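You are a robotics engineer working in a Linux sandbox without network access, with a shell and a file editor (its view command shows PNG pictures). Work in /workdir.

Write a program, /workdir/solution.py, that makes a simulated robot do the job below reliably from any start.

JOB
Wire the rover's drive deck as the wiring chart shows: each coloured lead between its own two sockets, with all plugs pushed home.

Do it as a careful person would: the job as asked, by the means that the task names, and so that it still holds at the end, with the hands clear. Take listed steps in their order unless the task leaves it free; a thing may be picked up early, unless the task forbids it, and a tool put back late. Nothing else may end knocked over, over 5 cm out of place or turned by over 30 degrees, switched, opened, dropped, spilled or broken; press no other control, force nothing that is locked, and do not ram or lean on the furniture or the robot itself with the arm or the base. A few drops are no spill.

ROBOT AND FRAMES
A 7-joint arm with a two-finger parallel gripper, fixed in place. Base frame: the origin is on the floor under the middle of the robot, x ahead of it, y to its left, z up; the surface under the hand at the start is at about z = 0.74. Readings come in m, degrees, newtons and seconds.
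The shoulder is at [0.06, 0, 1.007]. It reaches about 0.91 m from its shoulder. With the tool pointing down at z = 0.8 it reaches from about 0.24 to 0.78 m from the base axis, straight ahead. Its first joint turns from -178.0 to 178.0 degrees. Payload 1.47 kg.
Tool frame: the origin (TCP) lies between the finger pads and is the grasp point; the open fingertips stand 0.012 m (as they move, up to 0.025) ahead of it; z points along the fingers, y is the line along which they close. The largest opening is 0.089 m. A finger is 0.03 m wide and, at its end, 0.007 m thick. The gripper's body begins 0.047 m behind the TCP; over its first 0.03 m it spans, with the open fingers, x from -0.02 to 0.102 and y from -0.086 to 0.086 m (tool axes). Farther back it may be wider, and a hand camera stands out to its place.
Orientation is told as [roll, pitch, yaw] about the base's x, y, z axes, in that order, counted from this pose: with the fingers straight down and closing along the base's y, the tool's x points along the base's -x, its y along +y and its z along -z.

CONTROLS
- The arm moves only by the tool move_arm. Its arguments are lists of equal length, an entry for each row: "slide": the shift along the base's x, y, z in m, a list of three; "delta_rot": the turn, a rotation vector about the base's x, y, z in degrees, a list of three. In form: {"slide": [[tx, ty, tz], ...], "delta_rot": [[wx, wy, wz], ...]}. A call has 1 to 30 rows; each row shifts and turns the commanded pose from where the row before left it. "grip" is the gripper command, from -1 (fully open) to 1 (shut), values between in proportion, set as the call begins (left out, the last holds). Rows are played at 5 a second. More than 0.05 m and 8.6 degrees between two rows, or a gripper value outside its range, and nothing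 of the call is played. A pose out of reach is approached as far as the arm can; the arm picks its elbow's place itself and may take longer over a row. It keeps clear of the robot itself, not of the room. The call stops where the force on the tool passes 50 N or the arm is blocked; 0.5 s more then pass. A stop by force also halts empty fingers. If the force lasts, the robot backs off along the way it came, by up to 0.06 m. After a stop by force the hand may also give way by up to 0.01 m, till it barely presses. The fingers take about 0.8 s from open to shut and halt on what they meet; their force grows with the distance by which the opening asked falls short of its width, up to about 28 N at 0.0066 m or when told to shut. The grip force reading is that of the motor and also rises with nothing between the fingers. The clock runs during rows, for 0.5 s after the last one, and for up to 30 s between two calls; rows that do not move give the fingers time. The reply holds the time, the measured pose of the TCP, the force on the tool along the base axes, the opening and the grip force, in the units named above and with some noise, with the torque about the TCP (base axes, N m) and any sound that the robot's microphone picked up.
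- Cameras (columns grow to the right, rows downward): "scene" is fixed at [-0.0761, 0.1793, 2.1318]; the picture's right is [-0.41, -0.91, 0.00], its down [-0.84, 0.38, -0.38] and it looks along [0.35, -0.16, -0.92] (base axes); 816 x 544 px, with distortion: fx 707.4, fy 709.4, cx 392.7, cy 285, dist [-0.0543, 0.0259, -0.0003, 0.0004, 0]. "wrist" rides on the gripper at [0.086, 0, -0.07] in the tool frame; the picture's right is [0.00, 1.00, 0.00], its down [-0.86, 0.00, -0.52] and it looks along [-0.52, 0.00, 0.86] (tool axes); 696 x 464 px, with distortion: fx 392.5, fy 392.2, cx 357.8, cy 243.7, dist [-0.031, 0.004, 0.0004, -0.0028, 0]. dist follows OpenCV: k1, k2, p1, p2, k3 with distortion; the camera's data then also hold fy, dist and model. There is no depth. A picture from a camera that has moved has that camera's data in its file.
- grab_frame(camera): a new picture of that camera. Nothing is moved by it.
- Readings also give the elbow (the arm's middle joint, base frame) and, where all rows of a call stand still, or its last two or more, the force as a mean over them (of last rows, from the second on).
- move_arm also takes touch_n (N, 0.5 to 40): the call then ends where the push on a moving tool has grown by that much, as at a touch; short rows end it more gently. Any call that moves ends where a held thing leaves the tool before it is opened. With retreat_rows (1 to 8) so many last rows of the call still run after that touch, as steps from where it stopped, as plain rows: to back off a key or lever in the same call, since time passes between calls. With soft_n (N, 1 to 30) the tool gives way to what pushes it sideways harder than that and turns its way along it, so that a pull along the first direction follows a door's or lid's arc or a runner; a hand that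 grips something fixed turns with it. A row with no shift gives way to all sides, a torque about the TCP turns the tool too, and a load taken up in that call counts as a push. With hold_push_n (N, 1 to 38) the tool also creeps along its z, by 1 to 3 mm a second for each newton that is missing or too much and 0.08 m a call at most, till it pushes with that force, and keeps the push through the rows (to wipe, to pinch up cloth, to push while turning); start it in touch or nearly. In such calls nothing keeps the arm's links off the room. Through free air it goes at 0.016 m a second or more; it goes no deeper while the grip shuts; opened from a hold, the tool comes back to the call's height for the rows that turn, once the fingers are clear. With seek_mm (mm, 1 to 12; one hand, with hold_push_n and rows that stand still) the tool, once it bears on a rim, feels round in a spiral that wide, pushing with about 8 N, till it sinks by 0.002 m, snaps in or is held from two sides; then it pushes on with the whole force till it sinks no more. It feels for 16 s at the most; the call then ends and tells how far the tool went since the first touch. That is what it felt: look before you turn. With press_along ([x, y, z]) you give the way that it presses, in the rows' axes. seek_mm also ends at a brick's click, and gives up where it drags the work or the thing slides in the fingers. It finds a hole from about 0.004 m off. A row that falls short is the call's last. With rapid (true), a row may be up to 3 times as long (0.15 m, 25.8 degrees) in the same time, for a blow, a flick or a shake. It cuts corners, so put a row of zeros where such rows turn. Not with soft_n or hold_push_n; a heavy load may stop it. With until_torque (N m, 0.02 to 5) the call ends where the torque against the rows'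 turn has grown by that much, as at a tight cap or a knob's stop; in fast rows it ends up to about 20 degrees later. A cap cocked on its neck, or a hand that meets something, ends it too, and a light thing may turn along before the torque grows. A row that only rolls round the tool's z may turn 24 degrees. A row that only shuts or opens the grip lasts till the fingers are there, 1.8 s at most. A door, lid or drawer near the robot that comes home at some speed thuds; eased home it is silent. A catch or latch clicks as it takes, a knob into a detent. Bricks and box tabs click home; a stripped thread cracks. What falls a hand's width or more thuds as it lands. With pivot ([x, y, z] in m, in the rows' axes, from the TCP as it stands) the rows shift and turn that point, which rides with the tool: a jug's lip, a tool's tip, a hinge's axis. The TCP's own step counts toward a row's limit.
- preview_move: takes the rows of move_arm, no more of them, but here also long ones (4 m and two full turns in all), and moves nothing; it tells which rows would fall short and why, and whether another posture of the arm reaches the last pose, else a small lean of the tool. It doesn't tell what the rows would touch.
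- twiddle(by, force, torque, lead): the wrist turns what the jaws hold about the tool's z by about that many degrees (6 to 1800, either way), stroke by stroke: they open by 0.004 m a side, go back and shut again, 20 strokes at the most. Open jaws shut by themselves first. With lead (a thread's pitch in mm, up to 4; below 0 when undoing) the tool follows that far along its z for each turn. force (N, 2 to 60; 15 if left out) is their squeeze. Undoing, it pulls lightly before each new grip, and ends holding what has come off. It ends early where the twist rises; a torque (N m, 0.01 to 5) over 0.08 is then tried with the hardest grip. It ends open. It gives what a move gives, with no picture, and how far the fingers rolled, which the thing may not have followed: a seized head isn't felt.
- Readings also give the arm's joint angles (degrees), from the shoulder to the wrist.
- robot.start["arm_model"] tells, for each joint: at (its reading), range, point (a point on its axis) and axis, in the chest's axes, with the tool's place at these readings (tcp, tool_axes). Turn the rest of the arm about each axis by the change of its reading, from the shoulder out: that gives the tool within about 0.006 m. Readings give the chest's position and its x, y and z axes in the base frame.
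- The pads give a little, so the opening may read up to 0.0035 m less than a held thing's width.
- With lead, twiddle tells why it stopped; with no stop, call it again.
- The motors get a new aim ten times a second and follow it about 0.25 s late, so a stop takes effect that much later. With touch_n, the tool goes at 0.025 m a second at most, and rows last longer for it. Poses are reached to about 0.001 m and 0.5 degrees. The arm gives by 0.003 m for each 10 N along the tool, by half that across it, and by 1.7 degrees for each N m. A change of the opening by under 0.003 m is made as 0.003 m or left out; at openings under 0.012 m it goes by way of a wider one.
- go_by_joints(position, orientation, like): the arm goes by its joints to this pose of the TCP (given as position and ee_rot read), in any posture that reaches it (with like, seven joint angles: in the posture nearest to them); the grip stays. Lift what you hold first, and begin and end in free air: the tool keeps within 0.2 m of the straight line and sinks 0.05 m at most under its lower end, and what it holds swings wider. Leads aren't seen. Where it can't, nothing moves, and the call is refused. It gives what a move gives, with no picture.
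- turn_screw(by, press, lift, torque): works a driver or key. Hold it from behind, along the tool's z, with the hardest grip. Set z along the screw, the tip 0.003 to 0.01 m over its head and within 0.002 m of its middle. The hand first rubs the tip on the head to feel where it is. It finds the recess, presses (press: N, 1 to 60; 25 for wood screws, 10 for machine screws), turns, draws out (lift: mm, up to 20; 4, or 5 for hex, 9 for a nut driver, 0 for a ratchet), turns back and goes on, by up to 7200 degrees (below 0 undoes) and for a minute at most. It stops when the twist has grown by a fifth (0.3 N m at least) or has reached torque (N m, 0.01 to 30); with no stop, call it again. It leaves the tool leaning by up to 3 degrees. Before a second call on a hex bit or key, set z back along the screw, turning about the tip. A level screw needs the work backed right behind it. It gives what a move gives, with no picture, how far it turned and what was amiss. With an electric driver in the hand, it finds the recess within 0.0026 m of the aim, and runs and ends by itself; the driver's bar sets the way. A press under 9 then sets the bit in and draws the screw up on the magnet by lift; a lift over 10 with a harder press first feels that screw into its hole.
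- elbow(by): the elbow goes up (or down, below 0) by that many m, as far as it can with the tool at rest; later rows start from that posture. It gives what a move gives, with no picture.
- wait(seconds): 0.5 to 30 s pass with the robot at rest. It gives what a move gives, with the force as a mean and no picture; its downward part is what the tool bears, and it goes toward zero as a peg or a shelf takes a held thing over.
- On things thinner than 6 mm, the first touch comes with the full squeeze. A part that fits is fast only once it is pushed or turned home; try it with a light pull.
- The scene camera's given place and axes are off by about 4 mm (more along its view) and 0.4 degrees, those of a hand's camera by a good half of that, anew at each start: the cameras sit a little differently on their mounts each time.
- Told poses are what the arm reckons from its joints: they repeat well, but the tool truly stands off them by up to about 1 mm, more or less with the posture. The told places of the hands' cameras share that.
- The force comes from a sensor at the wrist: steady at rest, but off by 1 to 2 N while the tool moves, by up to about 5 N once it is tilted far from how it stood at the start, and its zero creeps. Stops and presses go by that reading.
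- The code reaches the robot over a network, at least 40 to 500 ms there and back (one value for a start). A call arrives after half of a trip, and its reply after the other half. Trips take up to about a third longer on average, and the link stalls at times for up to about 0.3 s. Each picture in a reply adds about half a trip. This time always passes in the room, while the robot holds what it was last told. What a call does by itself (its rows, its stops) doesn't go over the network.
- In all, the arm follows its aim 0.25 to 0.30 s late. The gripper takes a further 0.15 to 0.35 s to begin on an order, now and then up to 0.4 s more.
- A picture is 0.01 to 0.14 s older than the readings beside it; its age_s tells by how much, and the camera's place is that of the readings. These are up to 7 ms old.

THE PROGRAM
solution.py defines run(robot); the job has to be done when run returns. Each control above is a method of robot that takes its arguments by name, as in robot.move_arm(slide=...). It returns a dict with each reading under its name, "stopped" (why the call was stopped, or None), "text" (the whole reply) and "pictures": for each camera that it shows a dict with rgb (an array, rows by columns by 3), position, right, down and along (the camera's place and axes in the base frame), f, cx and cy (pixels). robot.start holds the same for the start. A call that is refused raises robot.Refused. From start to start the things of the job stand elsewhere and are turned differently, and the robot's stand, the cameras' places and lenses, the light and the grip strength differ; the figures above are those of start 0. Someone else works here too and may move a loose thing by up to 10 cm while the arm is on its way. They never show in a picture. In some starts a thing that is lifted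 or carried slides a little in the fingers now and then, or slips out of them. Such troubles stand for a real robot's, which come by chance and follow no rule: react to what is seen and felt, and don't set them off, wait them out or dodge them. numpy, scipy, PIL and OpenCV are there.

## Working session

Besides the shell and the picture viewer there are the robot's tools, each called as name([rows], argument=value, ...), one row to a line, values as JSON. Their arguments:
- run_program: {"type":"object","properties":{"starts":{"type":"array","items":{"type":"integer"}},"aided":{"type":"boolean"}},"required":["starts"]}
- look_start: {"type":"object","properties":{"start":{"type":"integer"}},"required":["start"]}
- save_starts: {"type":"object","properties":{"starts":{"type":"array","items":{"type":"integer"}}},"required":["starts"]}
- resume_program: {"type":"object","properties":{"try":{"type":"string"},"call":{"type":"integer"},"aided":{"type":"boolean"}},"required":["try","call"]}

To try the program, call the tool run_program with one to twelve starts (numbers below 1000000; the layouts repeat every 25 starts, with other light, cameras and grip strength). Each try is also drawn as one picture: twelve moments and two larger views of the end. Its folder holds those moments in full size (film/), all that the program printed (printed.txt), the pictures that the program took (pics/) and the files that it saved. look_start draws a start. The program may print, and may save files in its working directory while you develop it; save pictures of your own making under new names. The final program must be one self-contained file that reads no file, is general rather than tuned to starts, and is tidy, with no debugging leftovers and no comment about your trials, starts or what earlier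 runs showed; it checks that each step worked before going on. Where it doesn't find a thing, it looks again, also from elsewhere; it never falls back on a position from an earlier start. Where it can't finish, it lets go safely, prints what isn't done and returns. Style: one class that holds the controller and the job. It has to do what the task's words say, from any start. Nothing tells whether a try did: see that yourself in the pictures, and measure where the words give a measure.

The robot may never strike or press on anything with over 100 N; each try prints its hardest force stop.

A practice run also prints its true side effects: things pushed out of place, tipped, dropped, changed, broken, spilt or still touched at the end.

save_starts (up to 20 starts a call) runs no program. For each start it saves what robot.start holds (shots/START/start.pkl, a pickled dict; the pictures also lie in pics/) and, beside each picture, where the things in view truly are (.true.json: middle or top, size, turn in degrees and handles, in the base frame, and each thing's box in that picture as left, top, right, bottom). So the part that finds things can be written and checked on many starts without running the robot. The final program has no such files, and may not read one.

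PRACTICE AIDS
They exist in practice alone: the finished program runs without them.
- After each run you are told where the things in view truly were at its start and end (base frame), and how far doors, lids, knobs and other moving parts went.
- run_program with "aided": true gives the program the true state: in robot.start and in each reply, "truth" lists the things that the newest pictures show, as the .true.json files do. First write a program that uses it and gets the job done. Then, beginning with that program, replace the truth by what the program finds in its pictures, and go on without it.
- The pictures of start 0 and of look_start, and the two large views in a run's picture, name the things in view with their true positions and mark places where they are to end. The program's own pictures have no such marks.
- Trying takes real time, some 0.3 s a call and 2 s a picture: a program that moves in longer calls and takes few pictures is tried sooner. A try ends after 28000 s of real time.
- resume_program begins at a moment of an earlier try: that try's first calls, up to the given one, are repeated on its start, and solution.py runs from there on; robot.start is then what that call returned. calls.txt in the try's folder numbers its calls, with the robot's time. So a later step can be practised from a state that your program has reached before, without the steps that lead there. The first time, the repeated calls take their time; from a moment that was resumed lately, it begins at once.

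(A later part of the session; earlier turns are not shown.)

View /workdir/v/sc3.png

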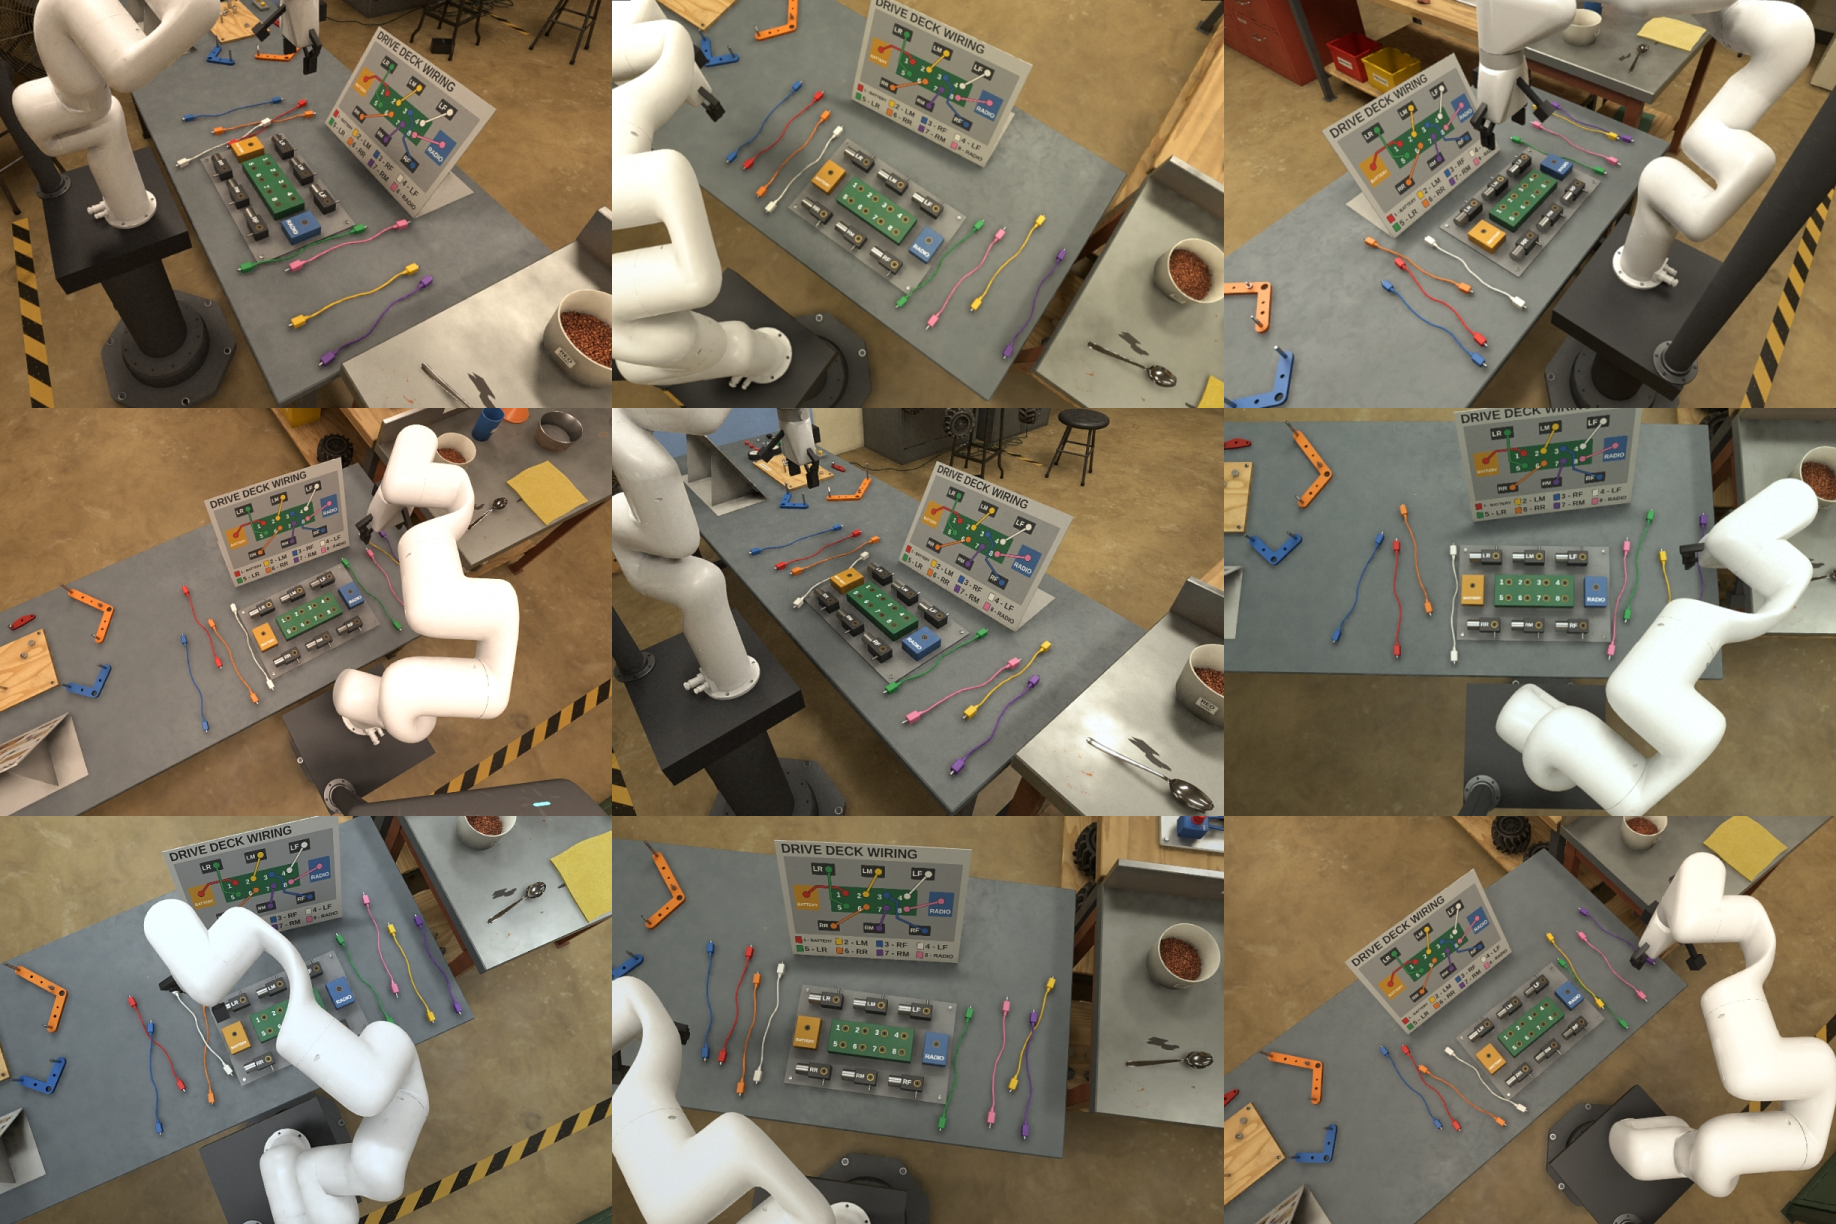

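View /workdir/runs/003_start10/pics/000_scene.png

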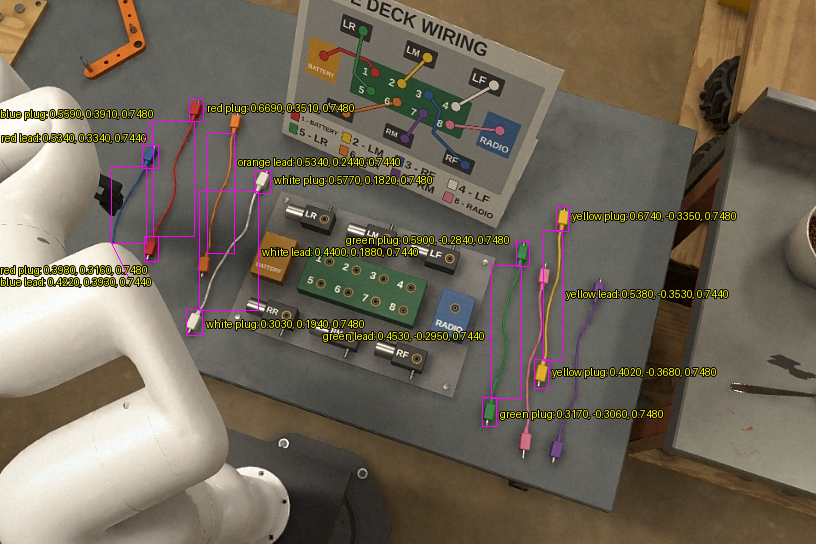

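```bash
cd /workdir; cat > lib.py <<'E'
import numpy as np, cv2, pickle, time
from scipy.spatial.transform import Rotation as Rot
R0=np.diag([-1.,1,-1])
def rot(v): return Rot.from_rotvec(np.radians(v)).as_matrix()
def tool(yaw=0,tilt=0):
    "yaw: heading of tool x (camera side), tilt>0: fingers point toward the camera side (camera up)"
    return rot([0,0,yaw-180])@rot([0,tilt,0])@R0
class B:
    def __init__(s,robot):
        s.r=robot; s.last=robot.start; s.n=0
    @property
    def p(s): return np.array(s.last['position'])
    @property
    def R(s): return Rot.from_euler('xyz',s.last['ee_rot'],degrees=True).as_matrix()@R0
    def call(s,name,**k):
        t=time.time()
        r=getattr(s.r,name)(**k)
        if 'position' in r: s.last=r
        print(name,f'real {time.time()-t:.1f}',{a:r.get(a) for a in ['t','position','ee_rot','force','opening','joint angles','stopped']},list(r.get('pictures',{})),flush=True)
        return r
    def go(s,p=None,R=None,step=.04,ang=8,**k):
        p=s.p if p is None else np.array(p,float); R=s.R if R is None else R
        d=p-s.p; w=Rot.from_matrix(R@s.R.T).as_rotvec(degrees=True)
        n=int(max(1,np.ceil(np.linalg.norm(d)/step),np.ceil(np.linalg.norm(w)/ang)))
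        m=n
        while m>0:
            c=min(m,30); m-=c
            r=s.call('move_arm',slide=[(d/n).tolist()]*c,delta_rot=[(w/n).tolist()]*c,**k)
            if r['stopped']: break
        return r
    def grip(s,g,rows=1):
        return s.call('move_arm',slide=[[0,0,0]]*rows,delta_rot=[[0,0,0]]*rows,grip=g)
    def pic(s,cam='wrist',tag=''):
        t=time.time()
        r=s.r.grab_frame(camera=cam)
        q=dict(r['pictures'][cam]); q['tcp']=s.p; q['R']=s.R; q['truth']=r.get('truth')
        s.n+=1
        pickle.dump(q,open(f'p{s.n:02d}_{cam}{tag}.pkl','wb'))
        print('pic',s.n,cam,tag,f'real {time.time()-t:.1f}',flush=True)
        return q
E
cat > solution.py <<'E'
import sys,os
sys.path.insert(0,'/workdir')
from lib import *
def run(robot):
    print(os.getcwd())
    b=B(robot)
    r=b.go([.40,-.04,1.0],tool(180,0)); print(r['text'])
    b.pic()
    b.go([.46,-.04,.92],tool(180,-25)); b.pic(); b.pic('scene')
    b.go([.46,.06,.86],tool(180,-25)); b.pic()
    b.go([.46,-.14,.86],tool(180,-25)); b.pic()
    b.go([.38,-.14,.86],tool(180,-25)); b.pic()
    b.go([.38,.06,.86],tool(180,-25)); b.pic()
    b.go([.398,.316,.86],tool(187,0)); b.pic()
    b.go([.398,.316,.80],tool(187,0),grip=0.2); b.pic()
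    b.go([.402,.316,.768],tool(187,0)); b.pic()
    r=b.grip(1); print(r['text']); b.pic()
    b.go([.402,.316,.85]); b.pic(); b.pic('scene')
    b.go([.50,.316,1.06]); b.pic(); b.pic('scene')
    b.go(None,tool(187,-45)); b.pic(); b.pic('scene')
E
```

```text
(no output)
```

run_program(starts=[10], aided=true)

```text
start 10: the program ran to its end; ended at 26 s after 30 calls; force stops 0; side effects: drive red lead a is still touched; picture: runs/004_start10/film.png
truly, at the start (base frame, m): red lead middle [0.534, 0.334, 0.744]; red plug middle [0.398, 0.316, 0.748], turned -83.0 degrees; red plug middle [0.669, 0.351, 0.748], turned -83.0 degrees; yellow lead middle [0.538, -0.353, 0.744]; yellow plug middle [0.402, -0.368, 0.748], turned -87.0 degrees; yellow plug middle [0.674, -0.335, 0.748], turned -83.0 degrees; blue lead middle [0.422, 0.393, 0.744]; blue plug middle [0.285, 0.395, 0.748], turned -91.0 degrees; blue plug middle [0.559, 0.391, 0.748], turned -91.0 degrees; white lead middle [0.44, 0.188, 0.744]; white plug middle [0.303, 0.194, 0.748], turned -93.0 degrees; white plug middle [0.577, 0.182, 0.748], turned -93.0 degrees; green lead middle [0.453, -0.295, 0.744]; green plug middle [0.317, -0.306, 0.748], turned -86.0 degrees; green plug middle [0.59, -0.284, 0.748], turned -86.0 degrees; orange lead middle [0.534, 0.244, 0.744]
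truly, at the end (base frame, m): red lead middle [0.575, 0.324, 0.981]; red plug middle [0.512, 0.318, 1.043], turned -83.0 degrees; red plug middle [0.59, 0.325, 0.847], turned -93.0 degrees; yellow lead middle [0.538, -0.353, 0.744]; yellow plug middle [0.402, -0.368, 0.748], turned -87.0 degrees; yellow plug middle [0.674, -0.335, 0.748], turned -83.0 degrees; blue lead middle [0.422, 0.393, 0.744]; blue plug middle [0.559, 0.391, 0.748], turned -91.0 degrees; white lead middle [0.44, 0.188, 0.744]; white plug middle [0.577, 0.182, 0.748], turned -93.0 degrees; green lead middle [0.453, -0.295, 0.744]; green plug middle [0.317, -0.306, 0.748], turned -86.0 degrees; green plug middle [0.59, -0.284, 0.748], turned -86.0 degrees; orange lead middle [0.534, 0.244, 0.744]; orange plug middle [0.4, 0.217, 0.748], turned -79.0 degrees; orange plug middle [0.668, 0.271, 0.748], turned -79.0 degrees
eal 0.7
move_arm real 1.3 {'t': 12.7, 'position': [0.38, 0.06, 0.8592], 'ee_rot': [0.0, -25.0, -0.2], 'force': [0.5, -0.8, -0.3], 'opening': 0.0888, 'joint angles': [35.4, -34.5, -34.5, 171.1, -59.6, 22.7, -125.3], 'stopped': None} []
pic 7 wrist  real 0.9
move_arm real 2.1 {'t': 15.1, 'position': [0.3978, 0.3161, 0.8605], 'ee_rot': [0.1, 0.1, 6.9], 'force': [0.0, -0.1, -0.3], 'opening': 0.0888, 'joint angles': [73.0, 8.1, -30.5, 127.3, 5.9, 45.9, -148.3], 'stopped': None} []
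pic 8 wrist  real 0.7
move_arm real 1.2 {'t': 16.8, 'position': [0.3984, 0.3158, 0.7998], 'ee_rot': [0.2, -0.2, 6.9], 'force': [0.0, -0.2, -0.2], 'opening': 0.0351, 'joint angles': [73.1, 16.4, -30.0, 129.7, 13.7, 36.6, -153.9], 'stopped': None} []
pic 9 wrist  real 0.6
move_arm real 0.6 {'t': 17.9, 'position': [0.4027, 0.3166, 0.7679], 'ee_rot': [0.0, 0.4, 7.0], 'force': [-0.5, 0.2, 0.4], 'opening': 0.0351, 'joint angles': [70.0, 21.7, -26.8, 128.7, 18.0, 33.4, -157.3], 'stopped': None} []
pic 10 wrist  real 0.9
move_arm real 1.8 {'t': 19.5, 'position': [0.402, 0.3155, 0.7682], 'ee_rot': [0.0, 0.3, 7.0], 'force': [-0.4, -0.2, -0.4], 'opening': 0.0159, 'joint angles': [70.0, 21.5, -26.8, 128.9, 18.0, 33.3, -157.3], 'stopped': None} []
t: 19.5
position: [0.402, 0.3155, 0.7682]
ee_rot: [0.0, 0.3, 7.0]
force: [-0.4, -0.2, -0.4]
mean force: [-0.39, -0.08, -0.39]
moment: [0.03, -0.04, 0.0]
opening: 0.0159
grip_force: 27.9
joint angles: [70.0, 21.5, -26.8, 128.9, 18.0, 33.3, -157.3]
elbow: [0.134, 0.1339, 1.262]
joints allow a turn about the tool's z of: [360.0, -70.0]
chest position: [0.0001, 0.0, 1.007]
chest axes: [[1.0, 0.0, 0.0], [0.0, 1.0, 0.0], [0.0, 0.0, 1.0]]
pic 11 wrist  real 0.7
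move_arm real 3.0 {'t': 21.0, 'position': [0.4015, 0.3163, 0.8498], 'ee_rot': [0.0, 0.4, 7.0], 'force': [0.1, -0.1, -0.1], 'opening': 0.0159, 'joint angles': [72.3, 10.2, -30.1, 126.9, 7.5, 44.8, -149.8], 'stopped': None} []
pic 12 wrist  real 0.9
pic 13 scene  real 1.1
move_arm real 5.3 {'t': 23.2, 'position': [0.5, 0.3165, 1.0606], 'ee_rot': [0.0, 0.4, 7.0], 'force': [0.8, -0.4, -0.9], 'opening': 0.0159, 'joint angles': [65.1, 15.4, -35.2, 85.1, 9.1, 82.6, -157.4], 'stopped': None} []
pic 14 wrist  real 1.0
pic 15 scene  real 1.4
move_arm real 5.5 {'t': 25.5, 'position': [0.5001, 0.3161, 1.0598], 'ee_rot': [-0.2, -45.1, 7.4], 'force': [0.5, -1.1, -0.5], 'opening': 0.0159, 'joint angles': [72.8, -11.7, -29.4, 127.0, -55.9, 36.5, -106.7], 'stopped': None} []
pic 16 wrist  real 1.5
pic 17 scene  real 1.3
```

```bash
cd /workdir; ls -R runs/004_start10 | head -100; head -30 runs/004_start10/printed.txt; cat runs/004_start10/calls.txt | head
```

```text
runs/004_start10:
calls.txt
film
film.png
p01_wrist.pkl
p02_wrist.pkl
p03_scene.pkl
p04_wrist.pkl
p05_wrist.pkl
p06_wrist.pkl
p07_wrist.pkl
p08_wrist.pkl
p09_wrist.pkl
p10_wrist.pkl
p11_wrist.pkl
p12_wrist.pkl
p13_scene.pkl
p14_wrist.pkl
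p15_scene.pkl
p16_wrist.pkl
p17_scene.pkl
pics
printed.txt
solution.py

runs/004_start10/film:
00_0s.png
01_6s.png
02_6s.png
03_6s.png
04_13s.png
05_18s.png
06_18s.png
07_21s.png
08_24s.png
09_26s.png
10_26s.png
11_26s.png

runs/004_start10/pics:
000_scene.json
000_scene.png
000_wrist.json
000_wrist.png
002_wrist.json
002_wrist.png
005_wrist.json
005_wrist.png
006_scene.json
006_scene.png
008_wrist.json
008_wrist.png
010_wrist.json
010_wrist.png
012_wrist.json
012_wrist.png
015_wrist.json
015_wrist.png
017_wrist.json
017_wrist.png
019_wrist.json
019_wrist.png
022_wrist.json
022_wrist.png
024_wrist.json
024_wrist.png
026_wrist.json
026_wrist.png
027_scene.json
027_scene.png
029_wrist.json
029_wrist.png
030_scene.json
030_scene.png
032_wrist.json
032_wrist.png
033_scene.json
033_scene.png
/workdir/runs/004_start10
move_arm real 3.3 {'t': 3.4, 'position': [0.4004, -0.0393, 0.9998], 'ee_rot': [0.0, 0.0, 0.0], 'force': [0.0, -0.2, -0.2], 'opening': 0.0888, 'joint angles': [25.1, -29.5, -26.6, 136.1, -13.5, 71.3, -174.1], 'stopped': None} []
t: 3.4
position: [0.4004, -0.0393, 0.9998]
ee_rot: [0.0, 0.0, 0.0]
force: [0.0, -0.2, -0.2]
moment: [0.04, 0.0, 0.0]
opening: 0.0888
grip_force: 0.1
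joint angles: [25.1, -29.5, -26.6, 136.1, -13.5, 71.3, -174.1]
elbow: [-0.0241, -0.0649, 1.285]
joints allow a turn about the tool's z of: [360.0, -60.0]
chest position: [0.0001, 0.0, 1.007]
chest axes: [[1.0, 0.0, 0.0], [0.0, 1.0, 0.0], [0.0, 0.0, 1.0]]
pic 1 wrist  real 0.8
move_arm real 2.1 {'t': 5.8, 'position': [0.4599, -0.0408, 0.9201], 'ee_rot': [0.0, -24.9, 0.0], 'force': [0.5, -0.5, 0.0], 'opening': 0.0888, 'joint angles': [27.3, -28.4, -37.9, 156.6, -31.5, 24.4, -164.5], 'stopped': None} []
pic 2 wrist  real 1.6
pic 3 scene  real 1.0
move_arm real 1.1 {'t': 7.5, 'position': [0.4591, 0.0598, 0.86], 'ee_rot': [-0.1, -24.9, -0.1], 'force': [0.6, -1.0, -0.1], 'opening': 0.0888, 'joint angles': [26.3, -12.9, -22.9, 159.0, -38.7, 10.1, -140.3], 'stopped': None} []
pic 4 wrist  real 0.7
move_arm real 1.3 {'t': 9.3, 'position': [0.4603, -0.1402, 0.8601], 'ee_rot': [0.2, -25.5, 0.2], 'force': [0.0, -0.7, 0.7], 'opening': 0.0888, 'joint angles': [47.2, -25.1, -78.2, 153.3, -45.7, 14.3, -172.0], 'stopped': None} []
pic 5 wrist  real 0.8
move_arm real 1.3 {'t': 10.8, 'position': [0.3798, -0.1397, 0.8607], 'ee_rot': [-0.3, -24.8, 0.2], 'force': [0.8, -0.3, -0.1], 'opening': 0.0888, 'joint angles': [24.7, -44.6, -67.7, 164.6, -62.0, 27.5, -168.5], 'stopped': None} []
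pic 6 wrist  real 0.7
move_arm real 1.3 {'t': 12.7, 'position': [0.38, 0.06, 0.8592], 'ee_rot': [0.0, -25.0, -0.2], 'force': [0.5, -0.8, -0.3], 'opening': 0.0888, 'joint angles': [35.4, -34.5, -34.5, 171.1, -59.6, 22.7, -125.3], 'stopped': None} []
pic 7 wrist  real 0.9
move_arm real 2.1 {'t': 15.1, 'position': [0.3978, 0.3161, 0.8605], 'ee_rot': [0.1, 0.1, 6.9], 'force': [0.0, -0.1, -0.3], 'opening': 0.0888, 'joint angles': [73.0, 8.1, -30.5, 127.3, 5.9, 45.9, -148.3], 'stopped': None} []
pic 8 wrist  real 0.7
move_arm real 1.2 {'t': 16.8, 'position': [0.3984, 0.3158, 0.7998], 'ee_rot': [0.2, -0.2, 6.9], 'force': [0.0, -0.2, -0.2], 'opening': 0.0351, 'joint angles': [73.1, 16.4, -30.0, 129.7, 13.7, 36.6, -153.9], 'stopped': None} []
pic 9 wrist  real 0.6
1 3.4 s move_arm
2 3.5 s grab_frame
3 5.8 s move_arm
4 6.0 s grab_frame
5 6.2 s grab_frame
6 7.5 s move_arm
7 7.6 s grab_frame
8 9.3 s move_arm
9 9.5 s grab_frame
10 10.8 s move_arm
```

View /workdir/runs/004_start10/film.png

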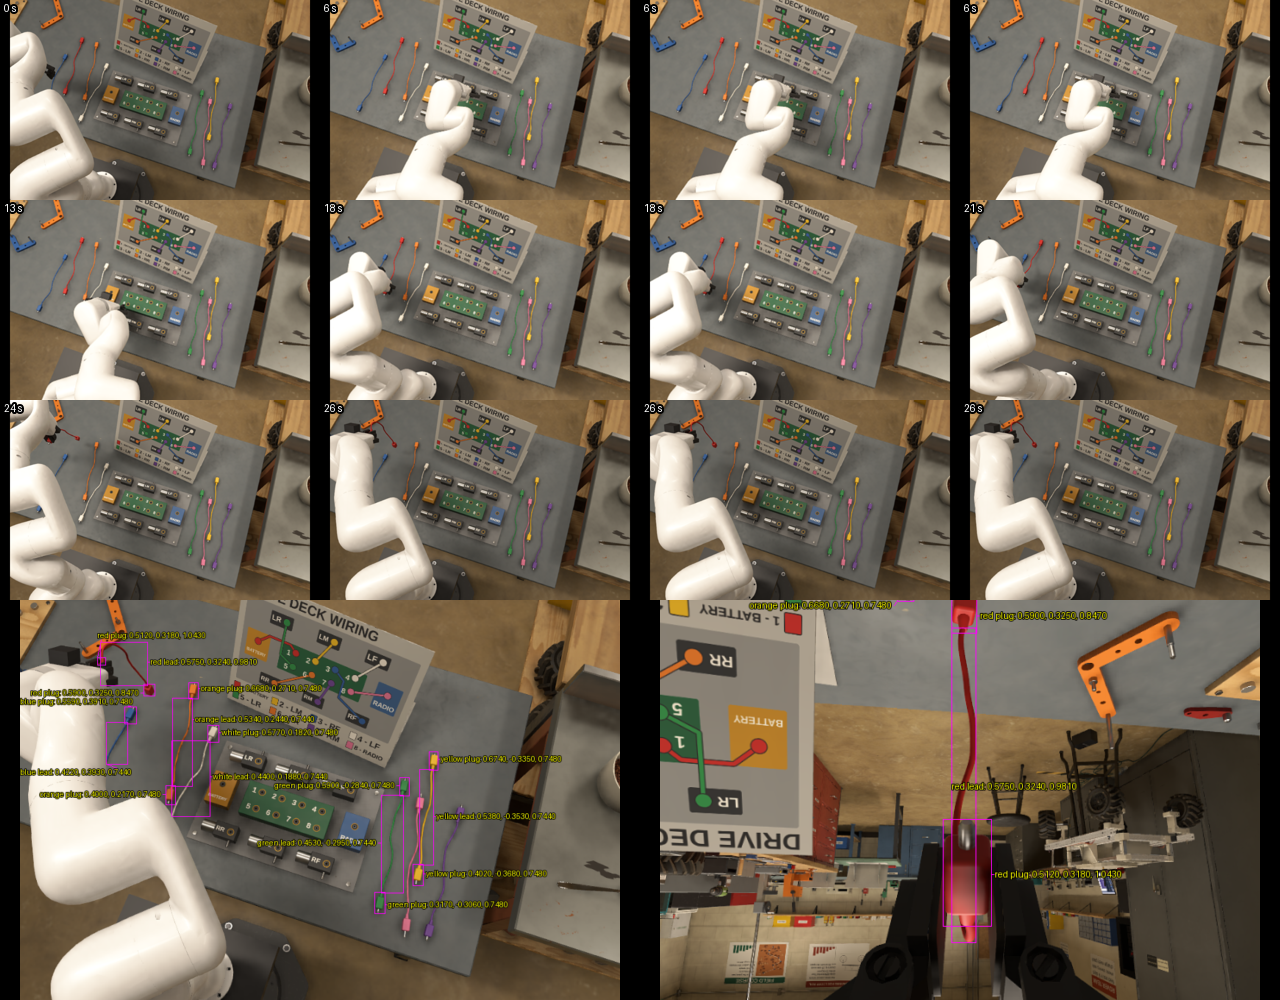

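```bash
cd /workdir; cat > mont.py <<'E'
import sys,cv2,numpy as np,glob,pickle
def mont(files,out,cols=2,w=None):
    ims=[]
    for f in files:
        im=pickle.load(open(f,'rb'))['rgb'][:,:,::-1].copy() if f.endswith('.pkl') else cv2.imread(f)
        W=w or 696; im=cv2.resize(im,(W,W*2//3),interpolation=cv2.INTER_AREA)
        cv2.putText(im,f.split('/')[-1][:-4],(4,14),0,.5,(0,255,255),1); ims.append(im)
    while len(ims)%cols: ims.append(ims[0]*0)
    cv2.imwrite(out,np.vstack([np.hstack(ims[i:i+cols]) for i in range(0,len(ims),cols)]))
if __name__=='__main__':
    mont(sys.argv[4:],sys.argv[1],int(sys.argv[2]),int(sys.argv[3]))
E
R=runs/004_start10; python3 mont.py v/a.png 2 696 $R/p0{1,2,4,5}_wrist.pkl;  python3 mont.py v/b.png 2 696 $R/p{08,09,11,12}_wrist.pkl
```

```text
(no output)
```

View /workdir/v/a.png

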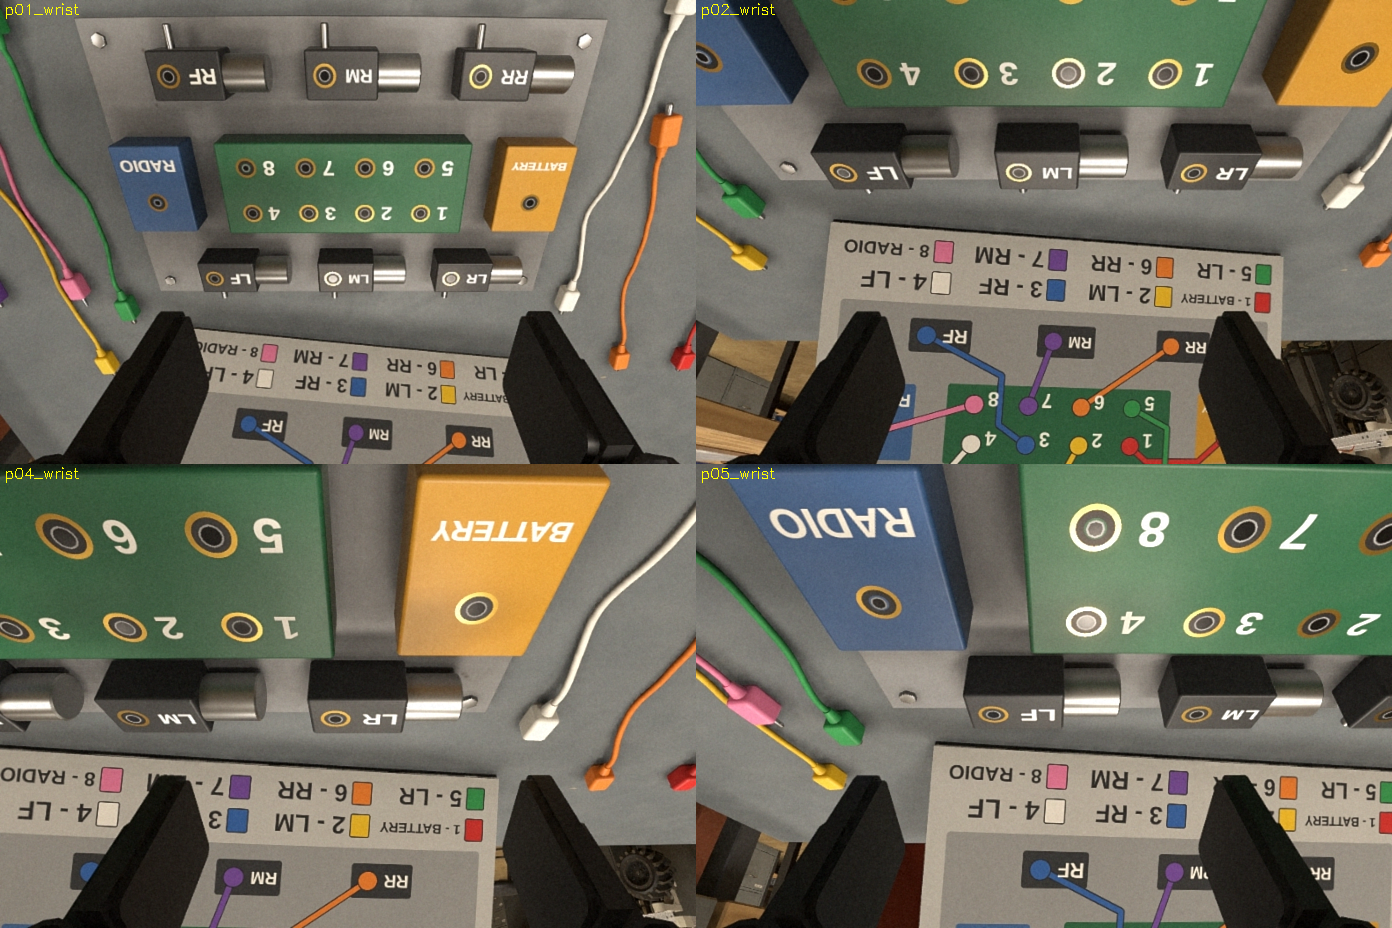

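View /workdir/v/b.png

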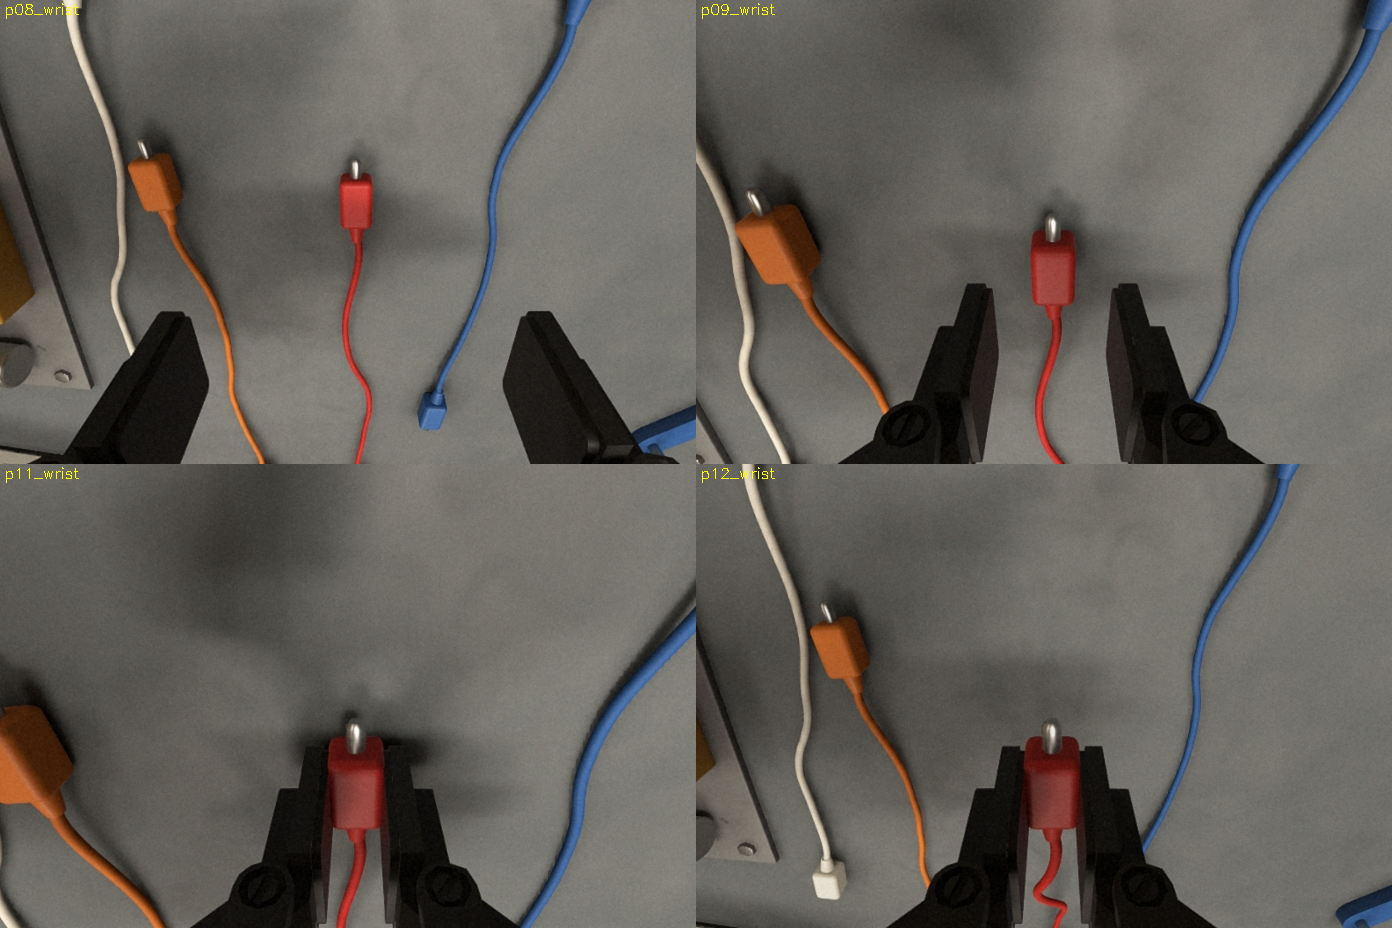

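```bash
cd /workdir; cat > geo.py <<'E'
import numpy as np, cv2, pickle
class Cam:
    def __init__(s,q):
        s.q=q; s.rgb=q['rgb']; s.c=np.array(q['position'],float)
        M=np.array([q['right'],q['down'],q['along']],float); u,_,v=np.linalg.svd(M); s.M=u@v
        s.K=np.array([[q['f'],0,q['cx']],[0,q.get('fy',q['f']),q['cy']],[0,0,1.]]); s.d=np.array(q['dist'],float)
    def px(s,P):
        P=np.asarray(P,float); X=(P-s.c)@s.M.T
        x=X[...,0]/X[...,2]; y=X[...,1]/X[...,2]; r=x*x+y*y; k1,k2,p1,p2,k3=s.d
        g=1+r*(k1+r*(k2+r*k3))
        return np.stack([s.K[0,0]*(x*g+2*p1*x*y+p2*(r+2*x*x))+s.K[0,2],s.K[1,1]*(y*g+p1*(r+2*y*y)+2*p2*x*y)+s.K[1,2]],-1)
    def ray(s,uv):
        uv=np.asarray(uv,float); n=cv2.undistortPoints(uv.reshape(-1,1,2),s.K,s.d).reshape(uv.shape)
        v=np.concatenate([n,np.ones(n.shape[:-1]+(1,))],-1)@s.M
        return v/np.linalg.norm(v,axis=-1,keepdims=True)
    def at(s,uv,z):
        v=s.ray(uv); return s.c+v*((z-s.c[2])/v[...,2])[...,None]
    def ortho(s,x0,x1,y0,y1,z,res):
        X,Y=np.meshgrid(np.arange(x1,x0,-res),np.arange(y1,y0,-res),indexing='ij')
        uv=s.px(np.stack([X,Y,X*0+z],-1)).astype(np.float32)
        return cv2.remap(s.rgb,uv[...,0],uv[...,1],cv2.INTER_CUBIC)
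def tri(obs):
    A=np.zeros((3,3));b=np.zeros(3)
    for c,uv in obs:
        v=c.ray(uv); P=np.eye(3)-np.outer(v,v); A+=P; b+=P@c.c
    X=np.linalg.solve(A,b); return X,[np.round(c.px(X)-uv,1).tolist() for c,uv in obs]
def load(f): return Cam(pickle.load(open(f,'rb')))
E
python3 -c "
from geo import *
import glob
R='runs/004_start10/'
C={int(f.split('/')[-1][1:3]):load(f) for f in glob.glob(R+'p*.pkl')}
o={'1':{1:(420.5,213),2:(468.5,74),4:(241,163)},'2':{1:(365,213),2:(372,73.5),4:(125,163),5:(623,160)},'4':{1:(253,213),2:(177.5,73.5),5:(390,158)},
'8':{1:(245,167.5),5:(399,64)},'5':{1:(424.5,167.5),4:(211,71)},'bat':{1:(530,203),2:(664,58),4:(476,144.5)},'rad':{1:(157.5,203),5:(182,138.5)},
'LF':{1:(214,278),2:(147,173),5:(297,251)},'LM':{1:(332.5,278.5),2:(322.5,173),4:(133,255),5:(500.5,251)},'LR':{1:(451,279),2:(499,173.5),4:(335.5,254.5)}}
for k,v in o.items(): print(k,*[np.round(a,4) if i==0 else a for i,a in enumerate(tri([(C[i],np.array(p,float)) for i,p in v.items()]))])
for k,p in {'RF':(168,76),'RM':(324.5,75.5),'RR':(481,76)}.items(): print(k,C[1].at(p,.775))
print(tri([(C[1],np.array((170,281.))),(C[2],np.array((93,168.))),(C[5],np.array((212,233.)))]))
im=C[1].ortho(.28,.62,-.28,.2,.775,.0004); cv2.imwrite('v/a.png',im[:,:,::-1])
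im=np.hstack([cv2.resize(C[9].rgb[190:340,300:410],None,fx=5,fy=5,interpolation=cv2.INTER_CUBIC),cv2.resize(C[12].rgb[240:390,300:410],None,fx=5,fy=5,interpolation=cv2.INTER_CUBIC),cv2.resize(C[4].rgb[30:180,160:270],None,fx=5,fy=5,interpolation=cv2.INTER_CUBIC)]);cv2.imwrite('v/b.png',im[:,:,::-1])
print(C[12].q['truth'])
"
```

```text
1 [0.4623 0.0143 0.7728] [[-0.3, -0.5], [-0.0, 0.4], [0.6, 0.5]]
2 [ 0.4623 -0.0324  0.7728] [[-0.2, -0.5], [0.4, 0.3], [0.3, 1.1], [-0.3, -0.4]]
4 [ 0.4622 -0.1267  0.7727] [[-0.2, -0.4], [0.5, 0.9], [-0.0, -0.1]]
8 [ 0.4218 -0.1269  0.7738] [[0.2, -0.3], [-0.4, 0.8]]
5 [0.4224 0.0145 0.7727] [[-0.1, -0.2], [0.3, 0.6]]
bat [0.4525 0.1056 0.773 ] [[-0.2, -0.8], [-0.9, 0.9], [0.9, 0.7]]
rad [ 0.4541 -0.2062  0.7705] [[0.1, -0.0], [-0.2, 0.1]]
LF [ 0.5297 -0.1718  0.7733] [[0.4, -0.1], [-0.4, 0.4], [-0.2, -0.2]]
LM [ 0.5304 -0.0617  0.773 ] [[0.2, -0.2], [-0.1, 0.3], [-0.0, 0.3], [-0.2, -0.3]]
LR [0.5308 0.0488 0.7729] [[0.1, -0.8], [-1.0, 0.3], [0.9, 0.9]]
RF [ 0.35398519 -0.17093914  0.775     ]
RM [ 0.35426044 -0.06137982  0.775     ]
RR [0.35412452 0.04839102 0.775     ]
(array([ 0.55457866, -0.2310602 ,  0.74402925]), [[0.5, -0.3], [0.0, 0.6], [-0.7, -0.1]])
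[{'name': 'red lead', 'centre': [0.526, 0.332, 0.789], 'corners': [[0.634, 0.346, 0.753], [0.419, 0.319, 0.83], [0.419, 0.319, 0.83], [0.634, 0.346, 0.753]], 'top_z': 0.83}, {'name': 'red plug', 'centre': [0.398, 0.316, 0.83], 'size': [0.016, 0.016, 0.046], 'yaw': -83.0, 'tilt': 90, 'foot_top_z': [0.822, 0.838]}, {'name': 'red plug', 'centre': [0.655, 0.349, 0.75], 'size': [0.016, 0.016, 0.046], 'yaw': -81.0, 'tilt': 81, 'foot_top_z': [0.739, 0.761]}, {'name': 'yellow lead', 'centre': [0.538, -0.353, 0.744], 'corners': [[0.653, -0.337, 0.748], [0.423, -0.366, 0.748], [0.423, -0.366, 0.748], [0.653, -0.337, 0.748]], 'top_z': 0.748}, {'name': 'yellow plug', 'centre': [0.402, -0.368, 0.748], 'size': [0.016, 0.016, 0.046], 'yaw': -87.0, 'tilt': 90, 'foot_top_z': [0.74, 0.756]}, {'name': 'yellow plug', 'centre': [0.674, -0.335, 0.748], 'size': [0.016, 0.016, 0.046], 'yaw': -83.0, 'tilt': 90, 'foot_top_z': [0.74, 0.756]}, {'name': 'blue lead', 'centre': [0.422, 0.393, 0.744], 'corners': [[0.538, 0.392, 0.748], [0.306, 0.394, 0.748], [0.306, 0.394, 0.748], [0.538, 0.392, 0.748]], 'top_z': 0.748}, {'name': 'blue plug', 'centre': [0.285, 0.395, 0.748], 'size': [0.016, 0.016, 0.046], 'yaw': -91.0, 'tilt': 90, 'foot_top_z': [0.74, 0.756]}, {'name': 'blue plug', 'centre': [0.559, 0.391, 0.748], 'size': [0.016, 0.016, 0.046], 'yaw': -91.0, 'tilt': 90, 'foot_top_z': [0.74, 0.756]}, {'name': 'white lead', 'centre': [0.44, 0.188, 0.744], 'corners': [[0.324, 0.193, 0.748], [0.324, 0.193, 0.748], [0.556, 0.183, 0.748], [0.556, 0.183, 0.748]], 'top_z': 0.748}, {'name': 'white plug', 'centre': [0.303, 0.194, 0.748], 'size': [0.016, 0.016, 0.046], 'yaw': -93.0, 'tilt': 90, 'foot_top_z': [0.74, 0.756]}, {'name': 'white plug', 'centre': [0.577, 0.182, 0.748], 'size': [0.016, 0.016, 0.046], 'yaw':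 -93.0, 'tilt': 90, 'foot_top_z': [0.74, 0.756]}, {'name': 'green lead', 'centre': [0.453, -0.295, 0.744], 'corners': [[0.569, -0.286, 0.748], [0.338, -0.304, 0.748], [0.338, -0.304, 0.748], [0.569, -0.286, 0.748]], 'top_z': 0.748}, {'name': 'green plug', 'centre': [0.317, -0.306, 0.748], 'size': [0.016, 0.016, 0.046], 'yaw': -86.0, 'tilt': 90, 'foot_top_z': [0.74, 0.756]}, {'name': 'green plug', 'centre': [0.59, -0.284, 0.748], 'size': [0.016, 0.016, 0.046], 'yaw': -86.0, 'tilt': 90, 'foot_top_z': [0.74, 0.756]}, {'name': 'orange lead', 'centre': [0.534, 0.244, 0.744], 'corners': [[0.647, 0.267, 0.748], [0.42, 0.221, 0.748], [0.42, 0.221, 0.748], [0.647, 0.267, 0.748]], 'top_z': 0.748}]
```

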